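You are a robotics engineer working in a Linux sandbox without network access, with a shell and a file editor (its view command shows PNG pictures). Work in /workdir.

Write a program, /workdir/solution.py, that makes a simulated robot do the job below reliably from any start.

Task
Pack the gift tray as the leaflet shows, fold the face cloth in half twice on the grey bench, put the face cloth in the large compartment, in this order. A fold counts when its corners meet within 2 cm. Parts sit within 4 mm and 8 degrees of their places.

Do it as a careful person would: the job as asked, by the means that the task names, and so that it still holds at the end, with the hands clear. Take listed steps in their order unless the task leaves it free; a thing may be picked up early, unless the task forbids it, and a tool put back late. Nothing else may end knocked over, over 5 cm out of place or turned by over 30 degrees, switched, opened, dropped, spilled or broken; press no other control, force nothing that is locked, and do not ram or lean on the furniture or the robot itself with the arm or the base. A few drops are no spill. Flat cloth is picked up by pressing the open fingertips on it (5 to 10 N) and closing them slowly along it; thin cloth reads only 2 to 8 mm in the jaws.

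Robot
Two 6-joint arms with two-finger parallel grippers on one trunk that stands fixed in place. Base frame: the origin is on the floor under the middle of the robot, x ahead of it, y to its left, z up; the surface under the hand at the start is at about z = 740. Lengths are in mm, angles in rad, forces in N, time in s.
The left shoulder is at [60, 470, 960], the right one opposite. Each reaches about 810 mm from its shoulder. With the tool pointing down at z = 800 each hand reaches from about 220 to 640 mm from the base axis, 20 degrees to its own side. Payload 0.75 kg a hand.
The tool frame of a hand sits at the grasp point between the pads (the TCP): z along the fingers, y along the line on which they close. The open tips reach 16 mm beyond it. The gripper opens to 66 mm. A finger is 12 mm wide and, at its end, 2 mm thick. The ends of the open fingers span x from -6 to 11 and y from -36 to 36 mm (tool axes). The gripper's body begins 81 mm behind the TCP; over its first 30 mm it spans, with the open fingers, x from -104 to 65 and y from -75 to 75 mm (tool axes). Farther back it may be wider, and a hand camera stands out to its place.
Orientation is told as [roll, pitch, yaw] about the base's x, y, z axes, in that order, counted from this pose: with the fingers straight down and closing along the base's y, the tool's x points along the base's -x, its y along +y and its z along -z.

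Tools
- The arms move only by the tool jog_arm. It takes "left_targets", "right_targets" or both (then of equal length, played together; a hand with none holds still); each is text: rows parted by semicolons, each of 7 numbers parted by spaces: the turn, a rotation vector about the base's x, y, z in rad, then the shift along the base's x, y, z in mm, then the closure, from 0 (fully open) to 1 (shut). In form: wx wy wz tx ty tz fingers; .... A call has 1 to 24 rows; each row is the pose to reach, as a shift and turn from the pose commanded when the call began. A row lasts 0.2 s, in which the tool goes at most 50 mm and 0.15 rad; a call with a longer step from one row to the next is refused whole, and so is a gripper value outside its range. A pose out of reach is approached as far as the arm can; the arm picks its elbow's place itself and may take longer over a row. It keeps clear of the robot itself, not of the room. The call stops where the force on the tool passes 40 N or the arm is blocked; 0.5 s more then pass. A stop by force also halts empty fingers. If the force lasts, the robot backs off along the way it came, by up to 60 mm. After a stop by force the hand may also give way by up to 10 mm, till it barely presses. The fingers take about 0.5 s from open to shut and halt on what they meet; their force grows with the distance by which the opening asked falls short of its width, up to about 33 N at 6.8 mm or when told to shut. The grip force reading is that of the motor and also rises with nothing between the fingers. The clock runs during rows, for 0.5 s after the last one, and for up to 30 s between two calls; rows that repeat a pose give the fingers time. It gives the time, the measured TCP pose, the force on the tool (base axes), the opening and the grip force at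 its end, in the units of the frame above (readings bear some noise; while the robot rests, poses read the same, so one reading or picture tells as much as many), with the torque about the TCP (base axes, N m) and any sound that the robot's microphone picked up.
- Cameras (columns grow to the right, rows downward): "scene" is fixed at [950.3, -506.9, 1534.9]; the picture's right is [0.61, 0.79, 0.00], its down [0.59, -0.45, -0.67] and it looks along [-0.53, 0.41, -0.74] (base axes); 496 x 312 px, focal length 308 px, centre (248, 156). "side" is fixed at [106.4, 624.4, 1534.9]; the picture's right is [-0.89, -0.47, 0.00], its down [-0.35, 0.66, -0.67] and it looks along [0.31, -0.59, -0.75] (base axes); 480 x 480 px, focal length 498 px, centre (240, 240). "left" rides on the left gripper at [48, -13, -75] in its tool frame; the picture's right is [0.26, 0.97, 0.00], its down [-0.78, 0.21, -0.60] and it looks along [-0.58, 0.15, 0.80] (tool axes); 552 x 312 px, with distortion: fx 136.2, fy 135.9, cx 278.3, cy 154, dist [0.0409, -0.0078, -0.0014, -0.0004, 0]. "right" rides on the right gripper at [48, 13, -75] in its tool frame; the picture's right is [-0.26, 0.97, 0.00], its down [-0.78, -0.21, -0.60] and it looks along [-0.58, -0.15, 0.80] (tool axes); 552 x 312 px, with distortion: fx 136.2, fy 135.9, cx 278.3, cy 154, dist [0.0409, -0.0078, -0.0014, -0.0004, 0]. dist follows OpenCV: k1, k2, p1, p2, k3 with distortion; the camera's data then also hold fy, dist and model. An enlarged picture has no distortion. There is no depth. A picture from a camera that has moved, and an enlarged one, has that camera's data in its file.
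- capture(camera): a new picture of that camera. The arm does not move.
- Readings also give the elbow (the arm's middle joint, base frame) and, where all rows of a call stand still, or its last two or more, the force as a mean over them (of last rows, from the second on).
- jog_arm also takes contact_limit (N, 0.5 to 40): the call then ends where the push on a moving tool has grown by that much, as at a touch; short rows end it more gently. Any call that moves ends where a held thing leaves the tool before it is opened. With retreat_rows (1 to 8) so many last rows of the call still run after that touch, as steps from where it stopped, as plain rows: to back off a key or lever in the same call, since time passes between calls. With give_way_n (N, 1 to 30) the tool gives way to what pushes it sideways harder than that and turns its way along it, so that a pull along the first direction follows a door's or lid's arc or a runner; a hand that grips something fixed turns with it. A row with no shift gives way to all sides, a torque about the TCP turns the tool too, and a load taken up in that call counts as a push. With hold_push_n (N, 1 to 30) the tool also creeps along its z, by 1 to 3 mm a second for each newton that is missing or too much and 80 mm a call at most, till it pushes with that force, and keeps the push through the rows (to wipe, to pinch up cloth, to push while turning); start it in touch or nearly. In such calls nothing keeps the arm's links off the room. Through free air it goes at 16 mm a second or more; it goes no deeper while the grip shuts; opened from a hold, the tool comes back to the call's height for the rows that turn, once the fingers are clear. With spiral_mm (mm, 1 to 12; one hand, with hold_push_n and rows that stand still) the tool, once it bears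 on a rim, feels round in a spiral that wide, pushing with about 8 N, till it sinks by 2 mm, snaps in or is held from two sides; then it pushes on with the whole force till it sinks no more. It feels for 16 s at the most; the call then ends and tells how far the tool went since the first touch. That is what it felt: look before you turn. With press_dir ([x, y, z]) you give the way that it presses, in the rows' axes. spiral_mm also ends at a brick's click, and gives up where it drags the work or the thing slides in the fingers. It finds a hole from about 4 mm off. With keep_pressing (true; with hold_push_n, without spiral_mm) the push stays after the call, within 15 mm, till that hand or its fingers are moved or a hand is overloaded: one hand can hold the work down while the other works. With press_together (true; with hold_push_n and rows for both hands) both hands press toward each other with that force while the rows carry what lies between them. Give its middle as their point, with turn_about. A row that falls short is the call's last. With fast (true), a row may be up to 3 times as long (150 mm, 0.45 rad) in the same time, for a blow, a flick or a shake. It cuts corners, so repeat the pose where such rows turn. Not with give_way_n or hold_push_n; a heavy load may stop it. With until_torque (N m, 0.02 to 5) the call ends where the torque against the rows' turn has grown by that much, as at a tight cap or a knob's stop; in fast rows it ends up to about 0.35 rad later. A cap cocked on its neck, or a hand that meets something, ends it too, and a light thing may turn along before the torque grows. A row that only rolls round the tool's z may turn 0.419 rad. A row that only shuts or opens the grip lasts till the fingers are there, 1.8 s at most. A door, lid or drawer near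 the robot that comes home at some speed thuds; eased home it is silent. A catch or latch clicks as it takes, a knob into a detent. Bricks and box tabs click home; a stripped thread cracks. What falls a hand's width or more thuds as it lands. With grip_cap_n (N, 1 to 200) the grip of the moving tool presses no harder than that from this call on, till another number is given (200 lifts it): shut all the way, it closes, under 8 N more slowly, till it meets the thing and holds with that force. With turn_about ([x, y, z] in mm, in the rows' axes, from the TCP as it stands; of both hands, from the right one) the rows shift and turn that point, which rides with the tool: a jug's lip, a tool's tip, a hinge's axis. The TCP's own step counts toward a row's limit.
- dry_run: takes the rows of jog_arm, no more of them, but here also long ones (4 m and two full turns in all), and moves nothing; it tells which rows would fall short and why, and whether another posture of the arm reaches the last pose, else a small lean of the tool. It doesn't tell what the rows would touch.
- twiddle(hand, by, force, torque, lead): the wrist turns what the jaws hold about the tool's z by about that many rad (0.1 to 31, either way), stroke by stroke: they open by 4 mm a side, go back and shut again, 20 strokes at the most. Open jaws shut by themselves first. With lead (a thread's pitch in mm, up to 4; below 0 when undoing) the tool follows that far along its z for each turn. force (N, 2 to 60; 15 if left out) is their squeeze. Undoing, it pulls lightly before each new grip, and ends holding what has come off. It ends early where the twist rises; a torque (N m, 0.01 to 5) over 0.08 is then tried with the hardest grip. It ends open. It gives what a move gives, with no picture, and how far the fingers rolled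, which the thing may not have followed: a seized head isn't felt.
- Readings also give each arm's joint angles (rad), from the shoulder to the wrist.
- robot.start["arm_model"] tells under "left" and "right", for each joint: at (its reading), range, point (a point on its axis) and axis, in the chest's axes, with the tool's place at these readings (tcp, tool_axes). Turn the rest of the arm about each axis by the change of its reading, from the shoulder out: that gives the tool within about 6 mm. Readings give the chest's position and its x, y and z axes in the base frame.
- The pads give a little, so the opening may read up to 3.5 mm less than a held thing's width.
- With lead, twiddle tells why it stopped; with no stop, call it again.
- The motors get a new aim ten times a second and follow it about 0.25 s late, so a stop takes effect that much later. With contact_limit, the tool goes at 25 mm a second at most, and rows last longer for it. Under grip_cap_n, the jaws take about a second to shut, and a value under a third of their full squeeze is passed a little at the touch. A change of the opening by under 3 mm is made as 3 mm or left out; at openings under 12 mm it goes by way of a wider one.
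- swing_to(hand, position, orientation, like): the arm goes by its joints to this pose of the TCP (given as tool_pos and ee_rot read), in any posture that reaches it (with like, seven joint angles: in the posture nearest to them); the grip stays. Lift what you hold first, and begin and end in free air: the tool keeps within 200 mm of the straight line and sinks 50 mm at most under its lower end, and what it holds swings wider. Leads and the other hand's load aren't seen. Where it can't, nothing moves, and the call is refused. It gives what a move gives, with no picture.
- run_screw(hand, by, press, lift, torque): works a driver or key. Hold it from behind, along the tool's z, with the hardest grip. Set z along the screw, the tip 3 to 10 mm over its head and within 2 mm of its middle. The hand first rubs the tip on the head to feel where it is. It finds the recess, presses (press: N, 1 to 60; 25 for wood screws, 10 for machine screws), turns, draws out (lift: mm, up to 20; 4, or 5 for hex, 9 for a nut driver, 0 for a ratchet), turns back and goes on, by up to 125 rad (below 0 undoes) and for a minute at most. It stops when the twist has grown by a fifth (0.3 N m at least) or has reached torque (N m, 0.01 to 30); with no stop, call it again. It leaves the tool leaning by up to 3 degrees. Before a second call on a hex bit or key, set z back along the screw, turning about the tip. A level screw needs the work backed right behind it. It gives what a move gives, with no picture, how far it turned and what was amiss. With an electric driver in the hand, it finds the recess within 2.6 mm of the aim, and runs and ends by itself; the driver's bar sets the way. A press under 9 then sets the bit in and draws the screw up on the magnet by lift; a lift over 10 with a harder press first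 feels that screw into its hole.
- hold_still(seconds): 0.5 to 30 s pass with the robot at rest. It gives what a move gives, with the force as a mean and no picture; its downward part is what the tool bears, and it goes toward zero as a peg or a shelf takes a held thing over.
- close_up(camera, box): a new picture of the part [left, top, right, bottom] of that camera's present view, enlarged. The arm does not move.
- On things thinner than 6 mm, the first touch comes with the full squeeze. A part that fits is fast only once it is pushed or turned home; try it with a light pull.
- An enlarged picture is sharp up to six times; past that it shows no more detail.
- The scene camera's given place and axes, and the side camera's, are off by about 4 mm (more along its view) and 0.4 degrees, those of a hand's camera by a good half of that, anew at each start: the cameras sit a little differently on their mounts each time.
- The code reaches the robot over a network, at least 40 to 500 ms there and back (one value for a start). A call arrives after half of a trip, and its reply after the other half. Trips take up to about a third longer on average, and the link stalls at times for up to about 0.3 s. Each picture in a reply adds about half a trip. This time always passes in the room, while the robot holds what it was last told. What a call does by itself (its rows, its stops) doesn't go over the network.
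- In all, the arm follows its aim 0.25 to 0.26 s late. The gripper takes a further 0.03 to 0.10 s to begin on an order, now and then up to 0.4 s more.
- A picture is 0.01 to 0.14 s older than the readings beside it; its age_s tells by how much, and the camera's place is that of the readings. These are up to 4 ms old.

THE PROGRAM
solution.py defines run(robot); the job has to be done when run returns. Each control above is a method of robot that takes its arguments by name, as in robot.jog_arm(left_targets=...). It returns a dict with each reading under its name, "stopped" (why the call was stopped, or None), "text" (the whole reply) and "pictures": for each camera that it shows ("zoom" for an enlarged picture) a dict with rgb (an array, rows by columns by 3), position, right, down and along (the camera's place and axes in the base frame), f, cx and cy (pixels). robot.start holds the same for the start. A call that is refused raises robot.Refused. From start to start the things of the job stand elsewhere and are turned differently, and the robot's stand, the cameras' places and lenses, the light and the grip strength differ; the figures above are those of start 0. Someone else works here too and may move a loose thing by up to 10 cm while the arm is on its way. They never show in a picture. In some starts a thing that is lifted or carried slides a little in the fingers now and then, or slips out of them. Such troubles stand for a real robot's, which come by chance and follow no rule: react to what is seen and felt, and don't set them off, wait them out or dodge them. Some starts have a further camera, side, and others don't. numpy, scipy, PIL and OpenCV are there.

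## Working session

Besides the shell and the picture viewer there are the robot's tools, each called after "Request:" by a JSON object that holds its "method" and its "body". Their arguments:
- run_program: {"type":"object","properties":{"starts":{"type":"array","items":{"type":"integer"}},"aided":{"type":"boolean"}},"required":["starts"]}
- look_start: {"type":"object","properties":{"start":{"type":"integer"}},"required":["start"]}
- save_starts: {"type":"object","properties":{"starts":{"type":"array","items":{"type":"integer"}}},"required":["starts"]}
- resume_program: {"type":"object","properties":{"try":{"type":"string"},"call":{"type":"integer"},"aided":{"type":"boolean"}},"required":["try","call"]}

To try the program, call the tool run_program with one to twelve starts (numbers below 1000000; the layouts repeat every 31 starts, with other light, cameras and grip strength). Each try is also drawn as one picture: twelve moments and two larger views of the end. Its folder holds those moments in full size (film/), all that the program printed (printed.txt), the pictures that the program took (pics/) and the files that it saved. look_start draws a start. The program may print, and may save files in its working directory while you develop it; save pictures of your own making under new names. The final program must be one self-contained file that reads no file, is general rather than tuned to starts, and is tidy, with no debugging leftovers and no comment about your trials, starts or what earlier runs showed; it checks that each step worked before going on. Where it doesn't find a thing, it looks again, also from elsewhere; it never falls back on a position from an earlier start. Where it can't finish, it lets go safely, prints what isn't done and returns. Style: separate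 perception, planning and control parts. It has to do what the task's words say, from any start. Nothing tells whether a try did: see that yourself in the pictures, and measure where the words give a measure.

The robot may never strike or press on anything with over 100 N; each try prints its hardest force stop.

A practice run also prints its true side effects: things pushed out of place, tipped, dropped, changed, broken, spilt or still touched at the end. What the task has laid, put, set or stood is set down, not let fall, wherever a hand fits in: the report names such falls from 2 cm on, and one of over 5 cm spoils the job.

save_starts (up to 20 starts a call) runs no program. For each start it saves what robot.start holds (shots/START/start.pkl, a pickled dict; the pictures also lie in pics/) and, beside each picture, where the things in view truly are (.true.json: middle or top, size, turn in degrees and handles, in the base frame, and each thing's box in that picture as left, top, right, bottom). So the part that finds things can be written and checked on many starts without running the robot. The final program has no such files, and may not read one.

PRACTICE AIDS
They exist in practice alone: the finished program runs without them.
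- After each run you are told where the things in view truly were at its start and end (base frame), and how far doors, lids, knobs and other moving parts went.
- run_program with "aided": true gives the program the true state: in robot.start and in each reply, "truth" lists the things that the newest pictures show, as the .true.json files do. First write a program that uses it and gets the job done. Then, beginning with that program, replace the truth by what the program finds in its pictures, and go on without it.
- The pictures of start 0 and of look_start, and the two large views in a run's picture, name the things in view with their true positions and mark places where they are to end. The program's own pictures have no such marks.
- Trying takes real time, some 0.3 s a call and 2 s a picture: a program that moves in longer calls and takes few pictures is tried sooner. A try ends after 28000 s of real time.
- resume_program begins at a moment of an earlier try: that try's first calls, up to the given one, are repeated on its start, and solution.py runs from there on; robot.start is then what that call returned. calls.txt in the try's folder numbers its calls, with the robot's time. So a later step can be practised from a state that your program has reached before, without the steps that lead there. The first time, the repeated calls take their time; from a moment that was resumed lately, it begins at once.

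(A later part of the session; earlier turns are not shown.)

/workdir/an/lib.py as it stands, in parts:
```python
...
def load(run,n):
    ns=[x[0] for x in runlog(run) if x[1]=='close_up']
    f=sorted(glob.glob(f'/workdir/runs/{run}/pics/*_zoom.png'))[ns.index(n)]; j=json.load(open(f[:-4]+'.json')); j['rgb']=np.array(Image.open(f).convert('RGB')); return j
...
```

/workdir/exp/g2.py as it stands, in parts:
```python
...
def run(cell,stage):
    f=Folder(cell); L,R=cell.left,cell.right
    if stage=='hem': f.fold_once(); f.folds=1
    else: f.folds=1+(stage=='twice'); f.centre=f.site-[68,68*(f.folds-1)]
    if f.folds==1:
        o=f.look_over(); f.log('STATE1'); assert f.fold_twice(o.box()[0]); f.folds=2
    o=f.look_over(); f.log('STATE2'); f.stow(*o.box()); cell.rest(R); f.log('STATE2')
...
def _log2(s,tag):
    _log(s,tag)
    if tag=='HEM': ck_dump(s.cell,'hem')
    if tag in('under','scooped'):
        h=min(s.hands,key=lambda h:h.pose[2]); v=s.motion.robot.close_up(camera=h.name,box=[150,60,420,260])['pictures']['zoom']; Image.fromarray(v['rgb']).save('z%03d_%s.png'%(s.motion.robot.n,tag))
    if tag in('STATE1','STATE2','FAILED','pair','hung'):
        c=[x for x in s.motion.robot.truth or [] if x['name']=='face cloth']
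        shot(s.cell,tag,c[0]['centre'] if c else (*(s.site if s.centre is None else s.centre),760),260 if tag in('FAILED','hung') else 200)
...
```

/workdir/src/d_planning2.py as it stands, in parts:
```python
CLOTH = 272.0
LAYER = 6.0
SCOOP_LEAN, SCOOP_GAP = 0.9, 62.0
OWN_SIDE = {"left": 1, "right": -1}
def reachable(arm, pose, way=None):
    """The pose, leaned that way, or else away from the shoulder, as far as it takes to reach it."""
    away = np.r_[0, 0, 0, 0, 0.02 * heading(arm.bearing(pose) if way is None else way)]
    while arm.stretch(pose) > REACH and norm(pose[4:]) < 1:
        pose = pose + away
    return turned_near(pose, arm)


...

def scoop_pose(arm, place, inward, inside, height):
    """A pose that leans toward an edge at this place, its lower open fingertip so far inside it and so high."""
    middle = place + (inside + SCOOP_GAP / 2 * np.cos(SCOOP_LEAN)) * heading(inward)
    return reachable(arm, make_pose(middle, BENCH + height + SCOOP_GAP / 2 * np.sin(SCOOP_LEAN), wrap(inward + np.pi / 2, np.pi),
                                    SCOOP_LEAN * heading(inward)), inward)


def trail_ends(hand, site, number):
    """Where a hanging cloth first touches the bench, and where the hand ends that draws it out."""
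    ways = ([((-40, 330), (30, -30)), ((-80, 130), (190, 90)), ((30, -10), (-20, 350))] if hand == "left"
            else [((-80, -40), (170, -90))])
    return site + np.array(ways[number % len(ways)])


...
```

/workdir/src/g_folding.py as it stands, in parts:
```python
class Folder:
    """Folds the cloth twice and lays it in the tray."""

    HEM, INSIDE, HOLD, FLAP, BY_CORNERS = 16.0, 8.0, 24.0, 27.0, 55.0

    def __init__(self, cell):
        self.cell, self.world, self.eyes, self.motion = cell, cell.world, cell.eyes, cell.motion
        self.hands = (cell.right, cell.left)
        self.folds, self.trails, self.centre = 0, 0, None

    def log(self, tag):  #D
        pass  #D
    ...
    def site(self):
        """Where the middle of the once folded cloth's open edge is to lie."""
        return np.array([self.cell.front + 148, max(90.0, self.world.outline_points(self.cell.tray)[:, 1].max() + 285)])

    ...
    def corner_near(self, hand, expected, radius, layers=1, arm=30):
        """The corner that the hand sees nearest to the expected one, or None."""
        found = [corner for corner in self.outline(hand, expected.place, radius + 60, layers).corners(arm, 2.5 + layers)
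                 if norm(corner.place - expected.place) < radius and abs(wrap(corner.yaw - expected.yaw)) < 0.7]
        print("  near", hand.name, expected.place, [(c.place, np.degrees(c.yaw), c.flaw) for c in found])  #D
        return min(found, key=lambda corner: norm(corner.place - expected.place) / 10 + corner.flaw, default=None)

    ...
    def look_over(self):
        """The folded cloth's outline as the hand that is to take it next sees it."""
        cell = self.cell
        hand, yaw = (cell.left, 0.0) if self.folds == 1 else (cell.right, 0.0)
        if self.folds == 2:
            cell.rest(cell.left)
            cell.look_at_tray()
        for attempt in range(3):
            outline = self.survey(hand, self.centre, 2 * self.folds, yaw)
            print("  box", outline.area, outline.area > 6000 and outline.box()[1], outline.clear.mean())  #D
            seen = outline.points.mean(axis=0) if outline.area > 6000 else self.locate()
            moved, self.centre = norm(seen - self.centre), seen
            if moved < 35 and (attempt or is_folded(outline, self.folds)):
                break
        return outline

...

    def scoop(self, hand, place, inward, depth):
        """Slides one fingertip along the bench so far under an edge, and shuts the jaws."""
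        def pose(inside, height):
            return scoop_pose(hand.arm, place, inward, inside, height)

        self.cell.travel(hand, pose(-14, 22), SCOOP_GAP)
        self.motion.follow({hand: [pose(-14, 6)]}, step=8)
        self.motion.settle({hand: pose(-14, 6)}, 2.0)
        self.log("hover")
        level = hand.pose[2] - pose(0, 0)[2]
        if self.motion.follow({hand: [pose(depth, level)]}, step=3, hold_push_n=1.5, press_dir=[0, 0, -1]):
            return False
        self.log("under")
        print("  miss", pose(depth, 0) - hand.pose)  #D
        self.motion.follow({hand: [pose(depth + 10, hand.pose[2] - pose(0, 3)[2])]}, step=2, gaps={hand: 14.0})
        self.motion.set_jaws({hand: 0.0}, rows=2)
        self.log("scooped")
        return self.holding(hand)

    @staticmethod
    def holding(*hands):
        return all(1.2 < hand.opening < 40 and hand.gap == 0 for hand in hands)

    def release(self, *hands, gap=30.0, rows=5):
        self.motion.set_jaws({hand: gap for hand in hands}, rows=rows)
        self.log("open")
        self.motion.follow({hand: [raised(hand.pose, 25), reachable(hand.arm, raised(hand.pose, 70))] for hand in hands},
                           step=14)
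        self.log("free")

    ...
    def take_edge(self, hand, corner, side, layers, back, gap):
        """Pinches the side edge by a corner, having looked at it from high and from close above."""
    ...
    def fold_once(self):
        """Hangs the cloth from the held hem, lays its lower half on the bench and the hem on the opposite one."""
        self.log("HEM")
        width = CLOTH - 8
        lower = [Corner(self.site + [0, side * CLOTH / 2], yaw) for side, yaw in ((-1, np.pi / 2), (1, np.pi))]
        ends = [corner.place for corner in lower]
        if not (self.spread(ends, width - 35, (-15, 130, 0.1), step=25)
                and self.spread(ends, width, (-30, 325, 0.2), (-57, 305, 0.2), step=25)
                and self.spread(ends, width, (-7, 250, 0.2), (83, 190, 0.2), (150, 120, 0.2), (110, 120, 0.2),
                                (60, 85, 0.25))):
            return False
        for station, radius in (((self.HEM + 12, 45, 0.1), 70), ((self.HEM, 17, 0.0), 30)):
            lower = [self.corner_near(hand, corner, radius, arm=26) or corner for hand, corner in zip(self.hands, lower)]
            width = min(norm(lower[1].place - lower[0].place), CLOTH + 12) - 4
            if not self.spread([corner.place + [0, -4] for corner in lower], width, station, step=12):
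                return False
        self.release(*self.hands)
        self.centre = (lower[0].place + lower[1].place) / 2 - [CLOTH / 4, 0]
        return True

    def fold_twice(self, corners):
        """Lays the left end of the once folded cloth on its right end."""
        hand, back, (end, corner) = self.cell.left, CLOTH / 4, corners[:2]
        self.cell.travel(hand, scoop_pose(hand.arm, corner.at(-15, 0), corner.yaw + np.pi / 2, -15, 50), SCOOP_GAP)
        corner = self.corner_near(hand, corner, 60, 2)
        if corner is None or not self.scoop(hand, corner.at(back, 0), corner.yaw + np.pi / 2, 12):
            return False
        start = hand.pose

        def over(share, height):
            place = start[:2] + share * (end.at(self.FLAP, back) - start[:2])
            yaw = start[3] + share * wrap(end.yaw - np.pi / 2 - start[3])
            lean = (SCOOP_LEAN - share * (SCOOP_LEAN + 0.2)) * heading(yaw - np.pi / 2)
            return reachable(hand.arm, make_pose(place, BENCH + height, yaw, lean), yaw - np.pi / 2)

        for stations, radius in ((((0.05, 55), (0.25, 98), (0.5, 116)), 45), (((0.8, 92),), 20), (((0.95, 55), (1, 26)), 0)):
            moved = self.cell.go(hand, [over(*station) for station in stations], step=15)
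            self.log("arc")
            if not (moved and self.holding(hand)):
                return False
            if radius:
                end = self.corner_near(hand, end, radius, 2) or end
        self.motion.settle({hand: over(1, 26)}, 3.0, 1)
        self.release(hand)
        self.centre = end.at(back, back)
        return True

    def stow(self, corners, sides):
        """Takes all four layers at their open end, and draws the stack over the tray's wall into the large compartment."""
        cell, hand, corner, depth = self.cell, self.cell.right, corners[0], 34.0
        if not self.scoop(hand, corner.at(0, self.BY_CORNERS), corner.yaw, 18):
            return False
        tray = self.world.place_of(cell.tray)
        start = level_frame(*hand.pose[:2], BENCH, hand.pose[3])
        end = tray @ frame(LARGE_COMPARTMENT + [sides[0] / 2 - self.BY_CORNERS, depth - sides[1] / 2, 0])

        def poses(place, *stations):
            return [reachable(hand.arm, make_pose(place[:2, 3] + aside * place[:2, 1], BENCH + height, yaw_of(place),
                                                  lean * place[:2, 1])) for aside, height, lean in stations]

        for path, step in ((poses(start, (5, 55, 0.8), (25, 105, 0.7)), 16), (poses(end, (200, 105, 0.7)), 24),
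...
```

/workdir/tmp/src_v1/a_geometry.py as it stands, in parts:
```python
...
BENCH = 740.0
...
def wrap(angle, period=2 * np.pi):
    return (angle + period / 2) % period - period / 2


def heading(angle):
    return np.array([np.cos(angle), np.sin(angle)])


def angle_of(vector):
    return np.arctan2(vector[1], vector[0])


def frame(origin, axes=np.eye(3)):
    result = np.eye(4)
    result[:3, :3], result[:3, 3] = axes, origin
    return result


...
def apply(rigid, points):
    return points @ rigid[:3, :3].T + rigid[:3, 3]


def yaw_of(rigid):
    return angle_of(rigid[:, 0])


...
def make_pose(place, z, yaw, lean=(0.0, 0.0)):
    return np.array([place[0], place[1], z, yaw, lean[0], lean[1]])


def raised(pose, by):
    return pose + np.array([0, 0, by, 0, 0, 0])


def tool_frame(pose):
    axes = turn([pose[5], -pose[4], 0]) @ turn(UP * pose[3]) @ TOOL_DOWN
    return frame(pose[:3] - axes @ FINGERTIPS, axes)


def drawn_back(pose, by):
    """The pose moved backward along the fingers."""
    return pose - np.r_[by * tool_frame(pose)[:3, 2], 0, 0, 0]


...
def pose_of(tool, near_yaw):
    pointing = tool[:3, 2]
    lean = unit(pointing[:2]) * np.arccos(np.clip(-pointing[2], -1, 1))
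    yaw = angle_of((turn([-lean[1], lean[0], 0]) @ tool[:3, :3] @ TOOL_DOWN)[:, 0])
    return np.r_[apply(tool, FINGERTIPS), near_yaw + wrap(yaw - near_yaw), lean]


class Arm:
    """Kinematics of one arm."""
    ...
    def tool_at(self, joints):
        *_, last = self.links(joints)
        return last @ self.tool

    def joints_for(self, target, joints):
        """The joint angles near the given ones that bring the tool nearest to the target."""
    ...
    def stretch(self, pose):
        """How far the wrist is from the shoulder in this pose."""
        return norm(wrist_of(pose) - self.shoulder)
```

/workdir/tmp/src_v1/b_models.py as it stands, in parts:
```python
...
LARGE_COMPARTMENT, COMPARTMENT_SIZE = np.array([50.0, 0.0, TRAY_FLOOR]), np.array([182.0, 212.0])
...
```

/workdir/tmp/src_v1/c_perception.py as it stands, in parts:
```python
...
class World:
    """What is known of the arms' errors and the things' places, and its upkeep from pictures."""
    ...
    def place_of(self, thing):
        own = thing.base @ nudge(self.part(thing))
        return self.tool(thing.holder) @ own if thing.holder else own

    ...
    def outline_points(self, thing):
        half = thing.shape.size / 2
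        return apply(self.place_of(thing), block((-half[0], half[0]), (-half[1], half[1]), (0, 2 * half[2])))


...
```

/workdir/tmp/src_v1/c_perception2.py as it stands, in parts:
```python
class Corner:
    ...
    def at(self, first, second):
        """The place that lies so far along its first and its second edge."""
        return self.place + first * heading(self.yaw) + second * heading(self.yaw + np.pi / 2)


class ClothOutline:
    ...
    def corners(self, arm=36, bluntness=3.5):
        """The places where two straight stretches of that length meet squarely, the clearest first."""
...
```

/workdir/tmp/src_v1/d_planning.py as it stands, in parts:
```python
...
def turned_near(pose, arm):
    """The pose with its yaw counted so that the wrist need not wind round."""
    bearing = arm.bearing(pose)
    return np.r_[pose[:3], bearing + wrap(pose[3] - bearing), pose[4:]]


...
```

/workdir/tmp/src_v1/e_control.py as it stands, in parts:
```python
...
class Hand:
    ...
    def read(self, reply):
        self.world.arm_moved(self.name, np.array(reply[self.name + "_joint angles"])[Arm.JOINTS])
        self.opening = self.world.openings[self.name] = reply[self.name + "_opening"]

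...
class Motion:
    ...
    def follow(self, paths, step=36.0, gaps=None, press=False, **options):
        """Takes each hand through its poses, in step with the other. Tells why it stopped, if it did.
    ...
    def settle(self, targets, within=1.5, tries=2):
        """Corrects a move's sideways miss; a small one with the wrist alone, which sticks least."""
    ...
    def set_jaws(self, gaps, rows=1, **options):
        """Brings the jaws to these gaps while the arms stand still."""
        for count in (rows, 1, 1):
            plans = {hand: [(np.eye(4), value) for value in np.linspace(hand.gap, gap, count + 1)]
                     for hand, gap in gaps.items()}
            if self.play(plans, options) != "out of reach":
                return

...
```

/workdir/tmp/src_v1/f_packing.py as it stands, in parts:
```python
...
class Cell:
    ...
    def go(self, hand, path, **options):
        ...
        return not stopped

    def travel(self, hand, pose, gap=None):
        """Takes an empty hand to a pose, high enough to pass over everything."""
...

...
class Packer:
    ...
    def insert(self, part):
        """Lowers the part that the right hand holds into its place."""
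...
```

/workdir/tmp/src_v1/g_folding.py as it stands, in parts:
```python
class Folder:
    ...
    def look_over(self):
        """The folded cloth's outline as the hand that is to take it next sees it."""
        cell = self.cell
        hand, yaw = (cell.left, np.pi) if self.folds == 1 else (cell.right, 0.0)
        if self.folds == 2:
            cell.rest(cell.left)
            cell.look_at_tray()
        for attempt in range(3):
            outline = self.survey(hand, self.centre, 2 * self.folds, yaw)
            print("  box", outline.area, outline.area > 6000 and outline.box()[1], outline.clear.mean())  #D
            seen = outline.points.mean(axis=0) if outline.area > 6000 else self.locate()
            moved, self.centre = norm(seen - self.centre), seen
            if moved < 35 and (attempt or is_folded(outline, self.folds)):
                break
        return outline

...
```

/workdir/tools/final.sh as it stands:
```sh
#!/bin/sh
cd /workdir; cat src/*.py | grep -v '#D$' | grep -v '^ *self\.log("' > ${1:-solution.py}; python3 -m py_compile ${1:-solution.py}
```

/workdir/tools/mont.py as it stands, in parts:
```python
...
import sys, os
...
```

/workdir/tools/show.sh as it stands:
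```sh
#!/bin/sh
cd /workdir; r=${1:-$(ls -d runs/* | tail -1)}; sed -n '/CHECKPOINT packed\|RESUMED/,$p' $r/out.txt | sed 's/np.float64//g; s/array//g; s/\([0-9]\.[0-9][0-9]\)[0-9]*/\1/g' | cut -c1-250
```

View /workdir/tmp/m.png

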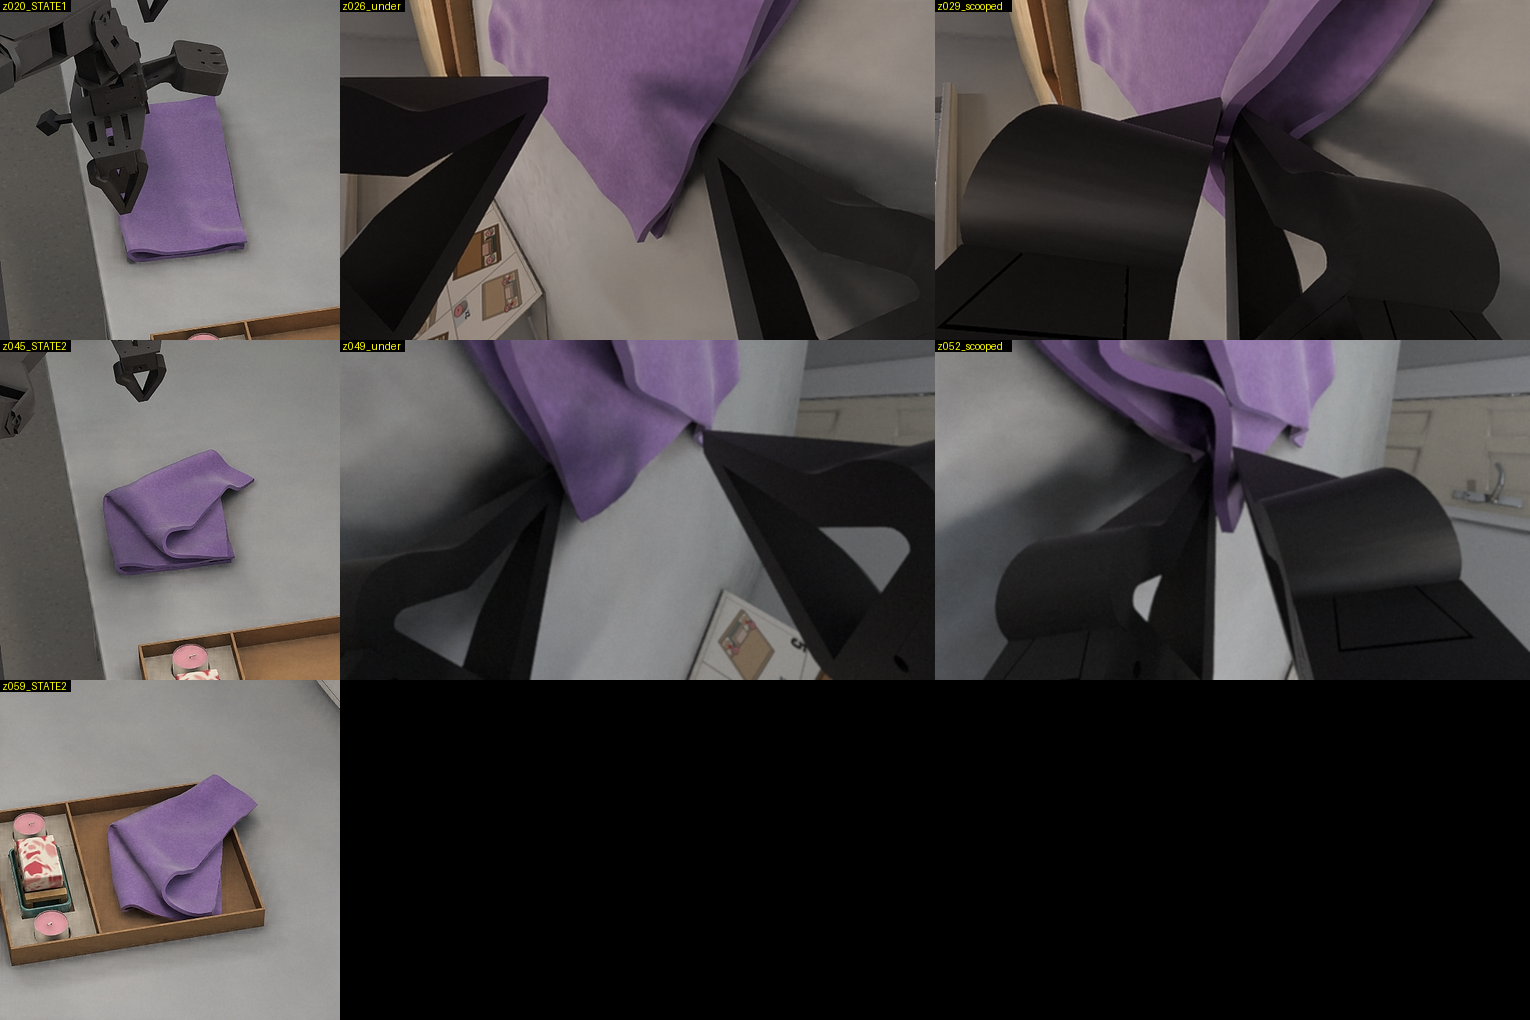

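```bash
cd /workdir; tools/final.sh tmp/sol.py; cat > an/roll.py <<'EOF'
import sys,pickle,glob,json; sys.path.insert(0,'tmp')
from sol import *
np.set_printoptions(precision=2,suppress=True,linewidth=200)
s=pickle.load(open('shots/14/start.pkl','rb')); w=World(s)
print(np.array(s['arm_model']['left']['range'])[Arm.JOINTS].T)
def J(h,poses):
    a=w.arms[h]; j=w.joints[h]; cur=pose_of(a.tool_at(j),0)
    for p in poses:
        p=turned_near(p,a)
        for t in np.linspace(0,1,15): j=a.joints_for(tool_frame(cur+t*(p-cur)),j)
        cur=p; print(h,p,j,round(a.stretch(p)))
for x in (340,400):
    J('left',[make_pose((x,-8),742,np.pi,(0,.12)),make_pose((x,230),766,np.pi,(0,-.2)),make_pose((x,230),766,np.pi,(0,-.4)),make_pose((x,230),766,np.pi,(0,-.55)),make_pose((x,230),766,np.pi-.2,(0,-.4)),make_pose((x,230),766,np.pi+.2,(0,-.4))])
    J('right',[make_pose((x,135),765,0,(0,.85)),make_pose((x+130,-520),765,0,(0,.45))])
T=[]
for k in range(31):
    for f in glob.glob('shots/%d/pics/*scene*.true.json'%k):
        d=json.load(open(f)); d=d if isinstance(d,list) else d.get('things',d)
        T+=[(k,[round(v) for v in x['centre'][:2]],x.get('turn',x.get('yaw_deg'))) for x in d if x['name']=='gift tray']
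print(T)
EOF
python3 an/roll.py
```

```text
[[-3.05 -1.82  0.03 -3.05 -1.83 -3.05]
 [ 3.05  1.22  3.11  3.05  2.2   3.05]]
left [340.    -8.   742.    -3.14   0.     0.12] [ 1.07  1.06  0.84 -0.06  1.34 -2.06] 575
left [340.   230.   766.    -3.14   0.    -0.2 ] [ 0.62  0.36  2.15  0.32  0.54 -2.79] 340
left [340.   230.   766.    -3.14   0.    -0.4 ] [ 0.51  0.36  2.23  0.82  0.48 -3.35] 317
left [340.   230.   766.    -3.14   0.    -0.55] [ 0.43  0.38  2.28  1.18  0.54 -3.77] 305
left [340.   230.   766.    -3.34   0.    -0.4 ] [ 0.51  0.36  2.23  0.82  0.48 -3.55] 317
left [340.   230.   766.    -2.94   0.    -0.4 ] [ 0.51  0.36  2.23  0.81  0.48 -3.14] 318
right [340.   135.   765.     0.     0.     0.85] [1.   0.97 1.22 1.17 0.46 0.04] 528
right [ 470.   -520.    765.      0.      0.      0.45] [-0.33  0.62  1.72  0.5   1.02 -0.65] 438
left [400.    -8.   742.    -3.14   0.     0.12] [ 0.98  1.38  0.2  -0.07  1.66 -2.16] 606
left [400.   230.   766.    -3.14   0.    -0.2 ] [ 0.53  0.47  1.94  0.29  0.65 -2.83] 390
left [400.   230.   766.    -3.14   0.    -0.4 ] [ 0.43  0.46  2.02  0.68  0.59 -3.27] 371
left [400.   230.   766.    -3.14   0.    -0.55] [ 0.36  0.48  2.06  0.98  0.63 -3.61] 360
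left [400.   230.   766.    -3.34   0.    -0.4 ] [ 0.43  0.46  2.02  0.68  0.59 -3.47] 371
left [400.   230.   766.    -2.94   0.    -0.4 ] [ 0.44  0.46  2.02  0.68  0.59 -3.07] 371
right [400.   135.   765.     0.     0.     0.85] [0.91 1.09 0.95 0.97 0.59 0.21] 563
right [ 530.   -520.    765.     -0.      0.      0.45] [-0.29  0.77  1.43  0.48  1.13 -0.54] 495
[(0, [477, -352], None), (2, [427, -352], None), (3, [427, -252], None), (4, [427, -352], None), (5, [427, -352], None), (6, [477, -352], None), (7, [427, -302], None), (8, [427, -402], None), (9, [477, -352], None), (10, [427, -352], None), (11, [477, -352], None), (12, [477, -452], None), (13, [427, -402], None), (14, [477, -302], None), (15, [427, -352], None), (16, [427, -352], None), (17, [477, -352], None), (19, [427, -402], None), (21, [427, -302], None), (22, [427, -402], None), (23, [427, -452], None), (24, [427, -352], None), (25, [427, -252], None), (26, [427, -352], None), (27, [477, -402], None), (28, [477, -352], None), (29, [427, -402], None), (30, [477, -352], None)]
```

```bash
cd /workdir; python3 - <<'EOF'
p='src/d_planning2.py'; s=open(p).read()
i=s.index("def scoop_pose("); j=s.index("def trail_ends(")
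s=s[:i]+'''def scoop_pose(arm, place, inward, inside, gap, z):
    """A pose that leans toward a fold at this place, with the lower fingertip so far inside it and at the level z."""
    middle = place + (inside + gap / 2 * np.cos(SCOOP_LEAN)) * heading(inward)
    return reachable(arm, make_pose(middle, z + gap / 2 * np.sin(SCOOP_LEAN), inward - np.pi / 2,
                                    SCOOP_LEAN * heading(inward)), inward)


'''+s[j:]
s=s.replace("SCOOP_LEAN, SCOOP_GAP = 0.9, 62.0","SCOOP_LEAN = 0.82")
open(p,'w').write(s)
p='src/g_folding.py'; s=open(p).read()
s=s.replace("np.array([self.cell.front + 148, max(90.0, self.world.outline_points(self.cell.tray)[:, 1].max() + 285)])","np.array([self.cell.front + 134, 130.0])")
s=s.replace("[corner.place + [0, -4] for corner in lower]","[corner.place for corner in lower]")
i=s.index("    def scoop("); j=s.index("    @staticmethod\n    def holding")
s=s[:i]+'''    def scoop(self, hand, place, inward):
        """Slides one fingertip along the bench under a fold, and brings the other one down on top of it."""
        gap = 58.0
        hover = scoop_pose(hand.arm, place, inward, -12, gap, BENCH + 7)
        self.cell.travel(hand, raised(hover, 25), gap)
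        self.motion.follow({hand: [hover]}, step=9)
        self.motion.settle({hand: hover}, 2.5, 1)
        self.log("hover")
        under = scoop_pose(hand.arm, place, inward, 18, gap, BENCH + 7 + hand.pose[2] - hover[2])
        if self.motion.follow({hand: [under]}, step=4, hold_push_n=1.5, press_dir=[0, 0, -1]):
            return False
        self.log("under")
        level = hand.pose[2] - gap / 2 * np.sin(SCOOP_LEAN)
        self.motion.follow({hand: [scoop_pose(hand.arm, place, inward, 38, 12, level + 3)]}, step=3, gaps={hand: 12.0})
        self.motion.set_jaws({hand: 0.0}, rows=2)
        self.log("scooped")
        return self.holding(hand)

'''+s[j:]
i=s.index("    def fold_twice(")
s=s[:i]+'''    def fold_twice(self, corners):
        """Lays the right end of the once folded cloth on its left end."""
        hand, back = self.cell.left, CLOTH / 4
        if not self.take_edge(hand, corners[0], -1, 2, back, 40.0):
            return False
        start, end = hand.pose, corners[1]

        def over(share, height):
            place = start[:2] + share * (end.at(back, self.FLAP) - start[:2])
            yaw = start[3] + share * wrap(end.yaw - start[3])
            return reachable(hand.arm, make_pose(place, BENCH + height, yaw, 0.2 * share * heading(yaw + np.pi / 2)))

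        for stations, radius in ((((0.05, 60), (0.25, 102), (0.5, 118)), 45), (((0.8, 92),), 20), (((0.95, 55), (1, 26)), 0)):
            moved = self.cell.go(hand, [over(*station) for station in stations], step=15)
            self.log("arc")
            if not (moved and self.holding(hand)):
                return False
            if radius:
                end = self.corner_near(hand, end, radius, 2) or end
        self.motion.settle({hand: over(1, 26)}, 3.0, 1)
        self.release(hand)
        self.centre = end.at(back, back)
        return True

    def stow(self, corners, sides):
        """Takes the stack by its last fold, and draws it over the tray's wall into the large compartment."""
        cell, hand = self.cell, self.cell.right
        if not self.scoop(hand, (corners[0].place + corners[3].place) / 2, corners[0].yaw):
            return False
        start, end = hand.pose, self.world.place_of(cell.tray) @ frame(LARGE_COMPARTMENT)

        def pose(place, height, yaw, lean):
            return reachable(hand.arm, make_pose(place, BENCH + height, yaw, lean * heading(yaw + np.pi / 2)))

        def inside(*stations):
            return [pose(apply(end, np.array([0, y, 0])), height, yaw_of(end), lean) for y, height, lean in stations]

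        gate = inside((205, 45, 0.55))[0]
        steer = np.clip(wrap(angle_of(start[:2] - gate[:2]) - np.pi / 2), -0.45, 0.45)
        approach = [pose(start[:2] + share * (gate[:2] - start[:2]), height, steer, 0.6) for share, height in ((0.25, 35), (0.8, 40))]
        for path in (approach + [gate], inside((150, 62, 0.5), (70, 62, 0.5)), inside((10, 45, 0.45), (-46, 26, 0.45))):
            moved = cell.go(hand, path, step=18)
            self.log("stow")
            self.centre = hand.pose[:2] + [0, 35]
            if not (moved and self.holding(hand)):
                return False
        self.motion.set_jaws({hand: 32.0}, rows=4)
        cell.go(hand, [drawn_back(hand.pose, 30), raised(drawn_back(hand.pose, 45), 50)], step=16)
        self.log("free")
        return True
'''
s=s.replace("HEM, INSIDE, HOLD, FLAP, BY_CORNERS = 16.0, 8.0, 24.0, 27.0, 55.0","HEM, INSIDE, HOLD, FLAP = 16.0, 8.0, 24.0, 25.0")
s=s.replace("hand, yaw = (cell.left, 0.0) if self.folds == 1","hand, yaw = (cell.left, np.pi) if self.folds == 1")
open(p,'w').write(s)
p='exp/g2.py'; s=open(p).read()
s=s.replace("f.site-[68,68*(f.folds-1)]","f.site-[68,-68*(f.folds-1)]").replace("if tag in('STATE1',","if tag in('stow','STATE1',").replace("if tag in('under','scooped')","if tag in('scooped',)")
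open(p,'w').write(s)
EOF
sed -i 's/f.site-\[68,68\*/f.site-[68,-68*/' exp/g1.py; tools/mkc.sh exp/g2.py
```

```text
(no output)
```

Request:
{"method": "resume_program", "body": {"try": "020_start14", "call": 379, "aided": true}}

```text
start 14: the program ran to its end; ended at 575 s after 63 calls; force stops 0; side effects: none; picture: runs/041_start14/film.png
truly, at the start (base frame, mm): soap dish middle [422.0, 76.0, 749.0], turned -70.0 degrees; slatted rack middle [348.0, 407.0, 751.0], turned -141.0 degrees; guest soap middle [583.0, 315.0, 751.0], turned 39.0 degrees; tea light middle [414.0, 229.0, 752.0], turned -108.0 degrees; tea light middle [451.0, 541.0, 752.0], turned 50.0 degrees; face cloth middle [582.0, 5.0, 763.0], its own corners [[588.0, 81.0, 746.0], [537.0, -3.0, 743.0], [613.0, -132.0, 743.0], [651.0, 85.0, 744.0]], 31% lying open; grey bench top [682.0, -2.0, 740.0], turned -90.0 degrees; large compartment top [527.0, -302.0, 744.0], turned -90.0 degrees; gift tray middle [477.0, -302.0, 754.0], turned -90.0 degrees
truly, at the end (base frame, mm): soap dish middle [372.0, -302.0, 753.0], turned -90.0 degrees; slatted rack middle [374.0, -301.0, 759.0], turned 90.0 degrees; guest soap middle [373.0, -302.0, 782.0], turned -90.0 degrees; tea light middle [373.0, -382.0, 756.0], turned -140.0 degrees; tea light middle [374.0, -221.0, 756.0], turned -9.0 degrees; face cloth middle [518.0, -318.0, 756.0], its own corners [[584.0, -270.0, 747.0], [582.0, -246.0, 761.0], [581.0, -233.0, 747.0], [581.0, -262.0, 751.0]], 28% lying open; grey bench top [682.0, -2.0, 740.0], turned -90.0 degrees; large compartment top [517.0, -301.0, 744.0], turned -90.0 degrees; gift tray middle [467.0, -301.0, 754.0], turned -90.0 degrees
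```

```bash
cd /workdir; tools/show.sh | tail -n +5 | sed 's/| [lr] \[ [23][09][0-9]\.[0-9] *-*2[0-9][0-9]\.[0-9] 10[^|]*//g'; r=$(ls -d runs/* | tail -1); python3 tools/mont.py 4 340 $r/z*.png
```

```text
spread   n3 t482 [[505, 260, 800], [505, -12, 804], [526, 11, 1051], [504, 242, 1069]] 0.2 1069.0 | l [ 508.   237.7 1048.5] o2.9 Fz-4 | r [ 506.    24.  1044.5] o4.1 Fz-4
spread   n5 t488 [[442, 259, 744], [435, -16, 744], [410, 11, 836], [386, 241, 849]] 0.52 849.0 | l [388.  237.8 828.9] o2.9 Fz1 | r [389.7  20.4 829.3] o3.9 Fz2
  near right [449.24  -6.  ] [(([435.43,  -9.13]), (88.88), (0.52))]
  near left [449.24 266.  ] [(([443.18, 260.83]), (-180.67), (0.35))]
spread   n8 t490 [[442, 259, 744], [435, -16, 744], [427, 7, 786], [414, 239, 803]] 0.52 803.0 | l [413.9 235.2 783.8] o2.9 Fz1 | r [406.7  16.9 783.7] o3.9 Fz1
  near right [435.43  -9.13] [(([435.12,  -9.56]), (88.81), (0.40))]
  near left [443.18 260.83] [(([443.57, 259.83]), (-181.76), (0.35))]
spread   n11 t492 [[443, 258, 744], [435, -16, 744], [440, 7, 757], [429, 239, 774]] 0.52 774.0 | l [427.  235.1 755. ] o2.9 Fz2 | r [419.8  16.9 757.1] o3.9 Fz1
open     n12 t494 [[442, 258, 744], [435, -16, 744], [439, -5, 758], [429, 249, 774]] 0.52 774.0 | l [426.8 235.  754.9] o29.9 Fz-1 | r [420.2  16.4 756.5] o29.9 Fz2
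free     n13 t496 [[443, 258, 744], [435, -16, 743], [441, -14, 752], [441, 259, 757]] 0.52 758.0 | l [428.2 236.8 823.3] o29.9 Fz-4 | r [420.9  13.7 815.4] o29.9 Fz-5
CHECKPOINT once own call 14 t 497.3
  box 38990.0 [139.99 285.68] 1.0
STATE1   n18 t507 [[443, 258, 744], [435, -16, 743], [441, -14, 752], [441, 259, 757]] 0.52 758.0 | l [383.4 123.4 988.3] o65.8 Fz-4 
  near left [442.35 -19.55] [(([442.11, -12.85]), (92.61), (0.36))]
  near left [442.11 -12.85] [(([441.32, -13.6 ]), (90.20), (0.12))]
down     n26 t515 [[442, 258, 744], [437, -17, 743], [442, -14, 752], [441, 259, 757]] 0.52 758.0 | l [374.9  -7.4 740.9] o40.1 Fz6 | r [ 299.  -288.7 1038.1] o29.9 Fz-0
pinched  n28 t518 [[442, 243, 744], [432, -33, 743], [438, -30, 761], [440, 243, 757]] 0.5 762.0 | l [376.8  -7.5 741.8] o8.5 Fz8 
  miss [-3.51  1.66 -1.77 -0.   -0.02  0.01]
arc      n29 t521 [[442, 243, 744], [424, 78, 866], [445, 105, 880], [440, 243, 757]] 0.29 880.0 | l [379.6 115.6 858. ] o8.3 Fz-1 | r [ 298.7 -289.  1038.4] o29.9 Fz-1
  near left [442.35 266.13] []
arc      n31 t523 [[442, 243, 744], [421, 155, 848], [441, 183, 857], [440, 243, 757]] 0.25 857.0 | l [375.6 190.3 835.4] o8.3 Fz-2 | r [ 298.7 -289.  1038.4] o29.9 Fz-0
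  near left [442.35 266.13] []
arc      n33 t526 [442, 243, 744] rel [[-2, 1, 9], [-3, 0, 49], [-19, -21, 52]] 0.23 796.0 SPREAD 28 | l [374.1 240.9 768. ] o8.3 Fz3 | r [ 298.7 -289.  1038.4] o29.9 Fz0
open     n34 t528 [442, 243, 744] rel [[-2, 1, 8], [-1, 28, 33], [-14, -8, 50]] 0.26 794.0 SPREAD 38 | l [373.3 241.1 767.6] o29.9 Fz-1 
free     n35 t530 [442, 243, 743] rel [[-1, 33, 0], [-1, 1, 5], [-4, 25, 13]] 0.28 774.0 SPREAD 33 | l [373.9 243.  835.9] o29.9 Fz-5 
CHECKPOINT twice own call 36 t 531.2
   fit n40 right [' tray'] q=[0.74] surprise 0 err [4.3 4.7 0.1]
  box 22225.0 [159.36 155.13] 1.0
  box 22208.0 [158.47 154.48] 1.0
STATE2   n44 t545 [442, 243, 743] rel [[-1, 33, 0], [-1, 1, 5], [-4, 25, 13]] 0.28 774.0 SPREAD 33 | l [ 300.   248.1 1027. ] o29.9 Fz-2 | r [314.5 105.1 962.6] o65.8 Fz-3
hover    n48 t550 [442, 243, 743] rel [[-1, 33, 0], [-1, 1, 5], [-4, 25, 13]] 0.28 774.0 SPREAD 33 | r [376.3 135.3 767.2] o57.6 Fz3
under    n49 t552 [442, 243, 743] rel [[-1, 33, 0], [-1, 1, 5], [-4, 25, 13]] 0.28 774.0 SPREAD 33 | r [375.7 163.7 763.7] o57.6 Fz6
scooped  n51 t556 [441, 249, 743] rel [[-2, 34, 0], [-1, 2, 5], [-4, 23, 13]] 0.27 779.0 SPREAD 34 | r [375.7 172.  752.6] o9.2 Fz5
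stow     n54 t563 [564, -11, 743] rel [[-7, 33, 0], [-1, 2, 5], [-8, 22, 14]] 0.25 803.0 SPREAD 34 | r [516.1 -92.  774.2] o8.8 Fz-4
stow     n56 t566 [579, -160, 743] rel [[-1, 31, 0], [0, 4, 5], [-3, 21, 9]] 0.23 834.0 SPREAD 31 | r [ 520.3 -223.1  805.4] o8.8 Fz-5
stow     n58 t568 [584, -269, 747] rel [[-3, 36, 0], [-3, 7, 4], [-3, 24, 14]] 0.25 803.0 SPREAD 36 | r [ 526.4 -341.6  774.2] o8.8 Fz2
free     n61 t572 [584, -270, 747] rel [[-3, 37, 0], [-3, 8, 4], [-2, 24, 14]] 0.28 774.0 SPREAD 37 | r [ 526.  -364.3  859.1] o32.1 Fz-5
STATE2   n62 t575 [584, -270, 747] rel [[-3, 37, 0], [-3, 8, 4], [-2, 24, 14]] 0.28 774.0 SPREAD 37 
real 324 sim 575
```

View /workdir/tmp/m.png

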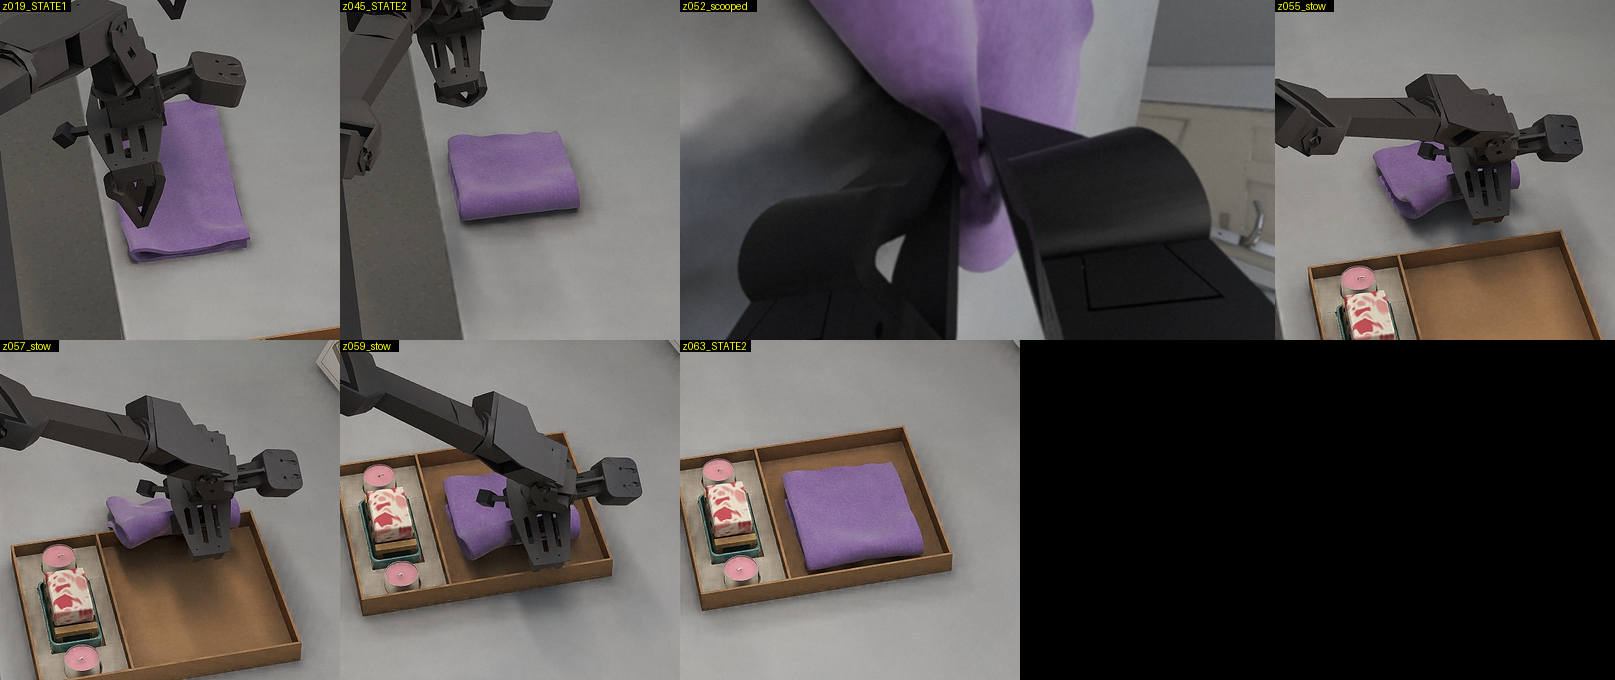

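```bash
cd /workdir; r=runs/041_start14; ls $r/o*.jpg; python3 tools/mont.py 2 300 $r/o02[2-9]*.jpg $r/o03*.jpg $r/o04[0-3]*.jpg; python3 - <<'EOF'
import pickle
L=pickle.load(open('runs/041_start14/log.pkl','rb'))
for n,name,k,r in L[22:29]:
    if name=='jog_arm': print(n,r['left_tool_pos'],r['left_ee_rot'],r['left_wrist_force'],r['left_opening'],r['left_joint angles'])
EOF
```

```text
runs/041_start14/o006_right.jpg
runs/041_start14/o007_left.jpg
runs/041_start14/o009_right.jpg
runs/041_start14/o010_left.jpg
runs/041_start14/o018_left.jpg
runs/041_start14/o021_left.jpg
runs/041_start14/o023_left.jpg
runs/041_start14/o030_left.jpg
runs/041_start14/o032_left.jpg
runs/041_start14/o042_right.jpg
runs/041_start14/o044_right.jpg
24 [370.0, -6.1, 791.2] [-0.091, -0.019, 3.129] [1.6, -3.0, 2.5] 39.8 [1.005, 1.07, 0.0, 0.709, -0.035, 1.449, -2.143]
25 [369.3, -6.4, 790.7] [-0.091, -0.019, 3.129] [2.2, -1.8, 2.5] 39.8 [1.007, 1.07, 0.0, 0.71, -0.035, 1.449, -2.143]
26 [372.1, -7.3, 761.0] [-0.093, -0.003, 3.13] [-3.0, 6.9, 6.3] 40.1 [1.009, 1.121, 0.0, 0.71, -0.049, 1.389, -2.136]
27 [373.5, -8.3, 761.9] [-0.087, 0.002, 3.129] [-1.3, 2.2, 9.1] 8.5 [1.007, 1.121, 0.0, 0.707, -0.051, 1.388, -2.136]
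28 [373.6, -8.4, 761.9] [-0.087, 0.002, 3.129] [-0.8, 1.4, 7.7] 8.5 [1.007, 1.121, 0.0, 0.707, -0.051, 1.388, -2.136]
29 [376.5, 118.2, 877.5] [0.108, -0.019, 3.131] [7.0, -7.6, -1.0] 8.3 [0.801, 0.464, 0.0, 1.538, 0.101, 1.077, -2.398]
```

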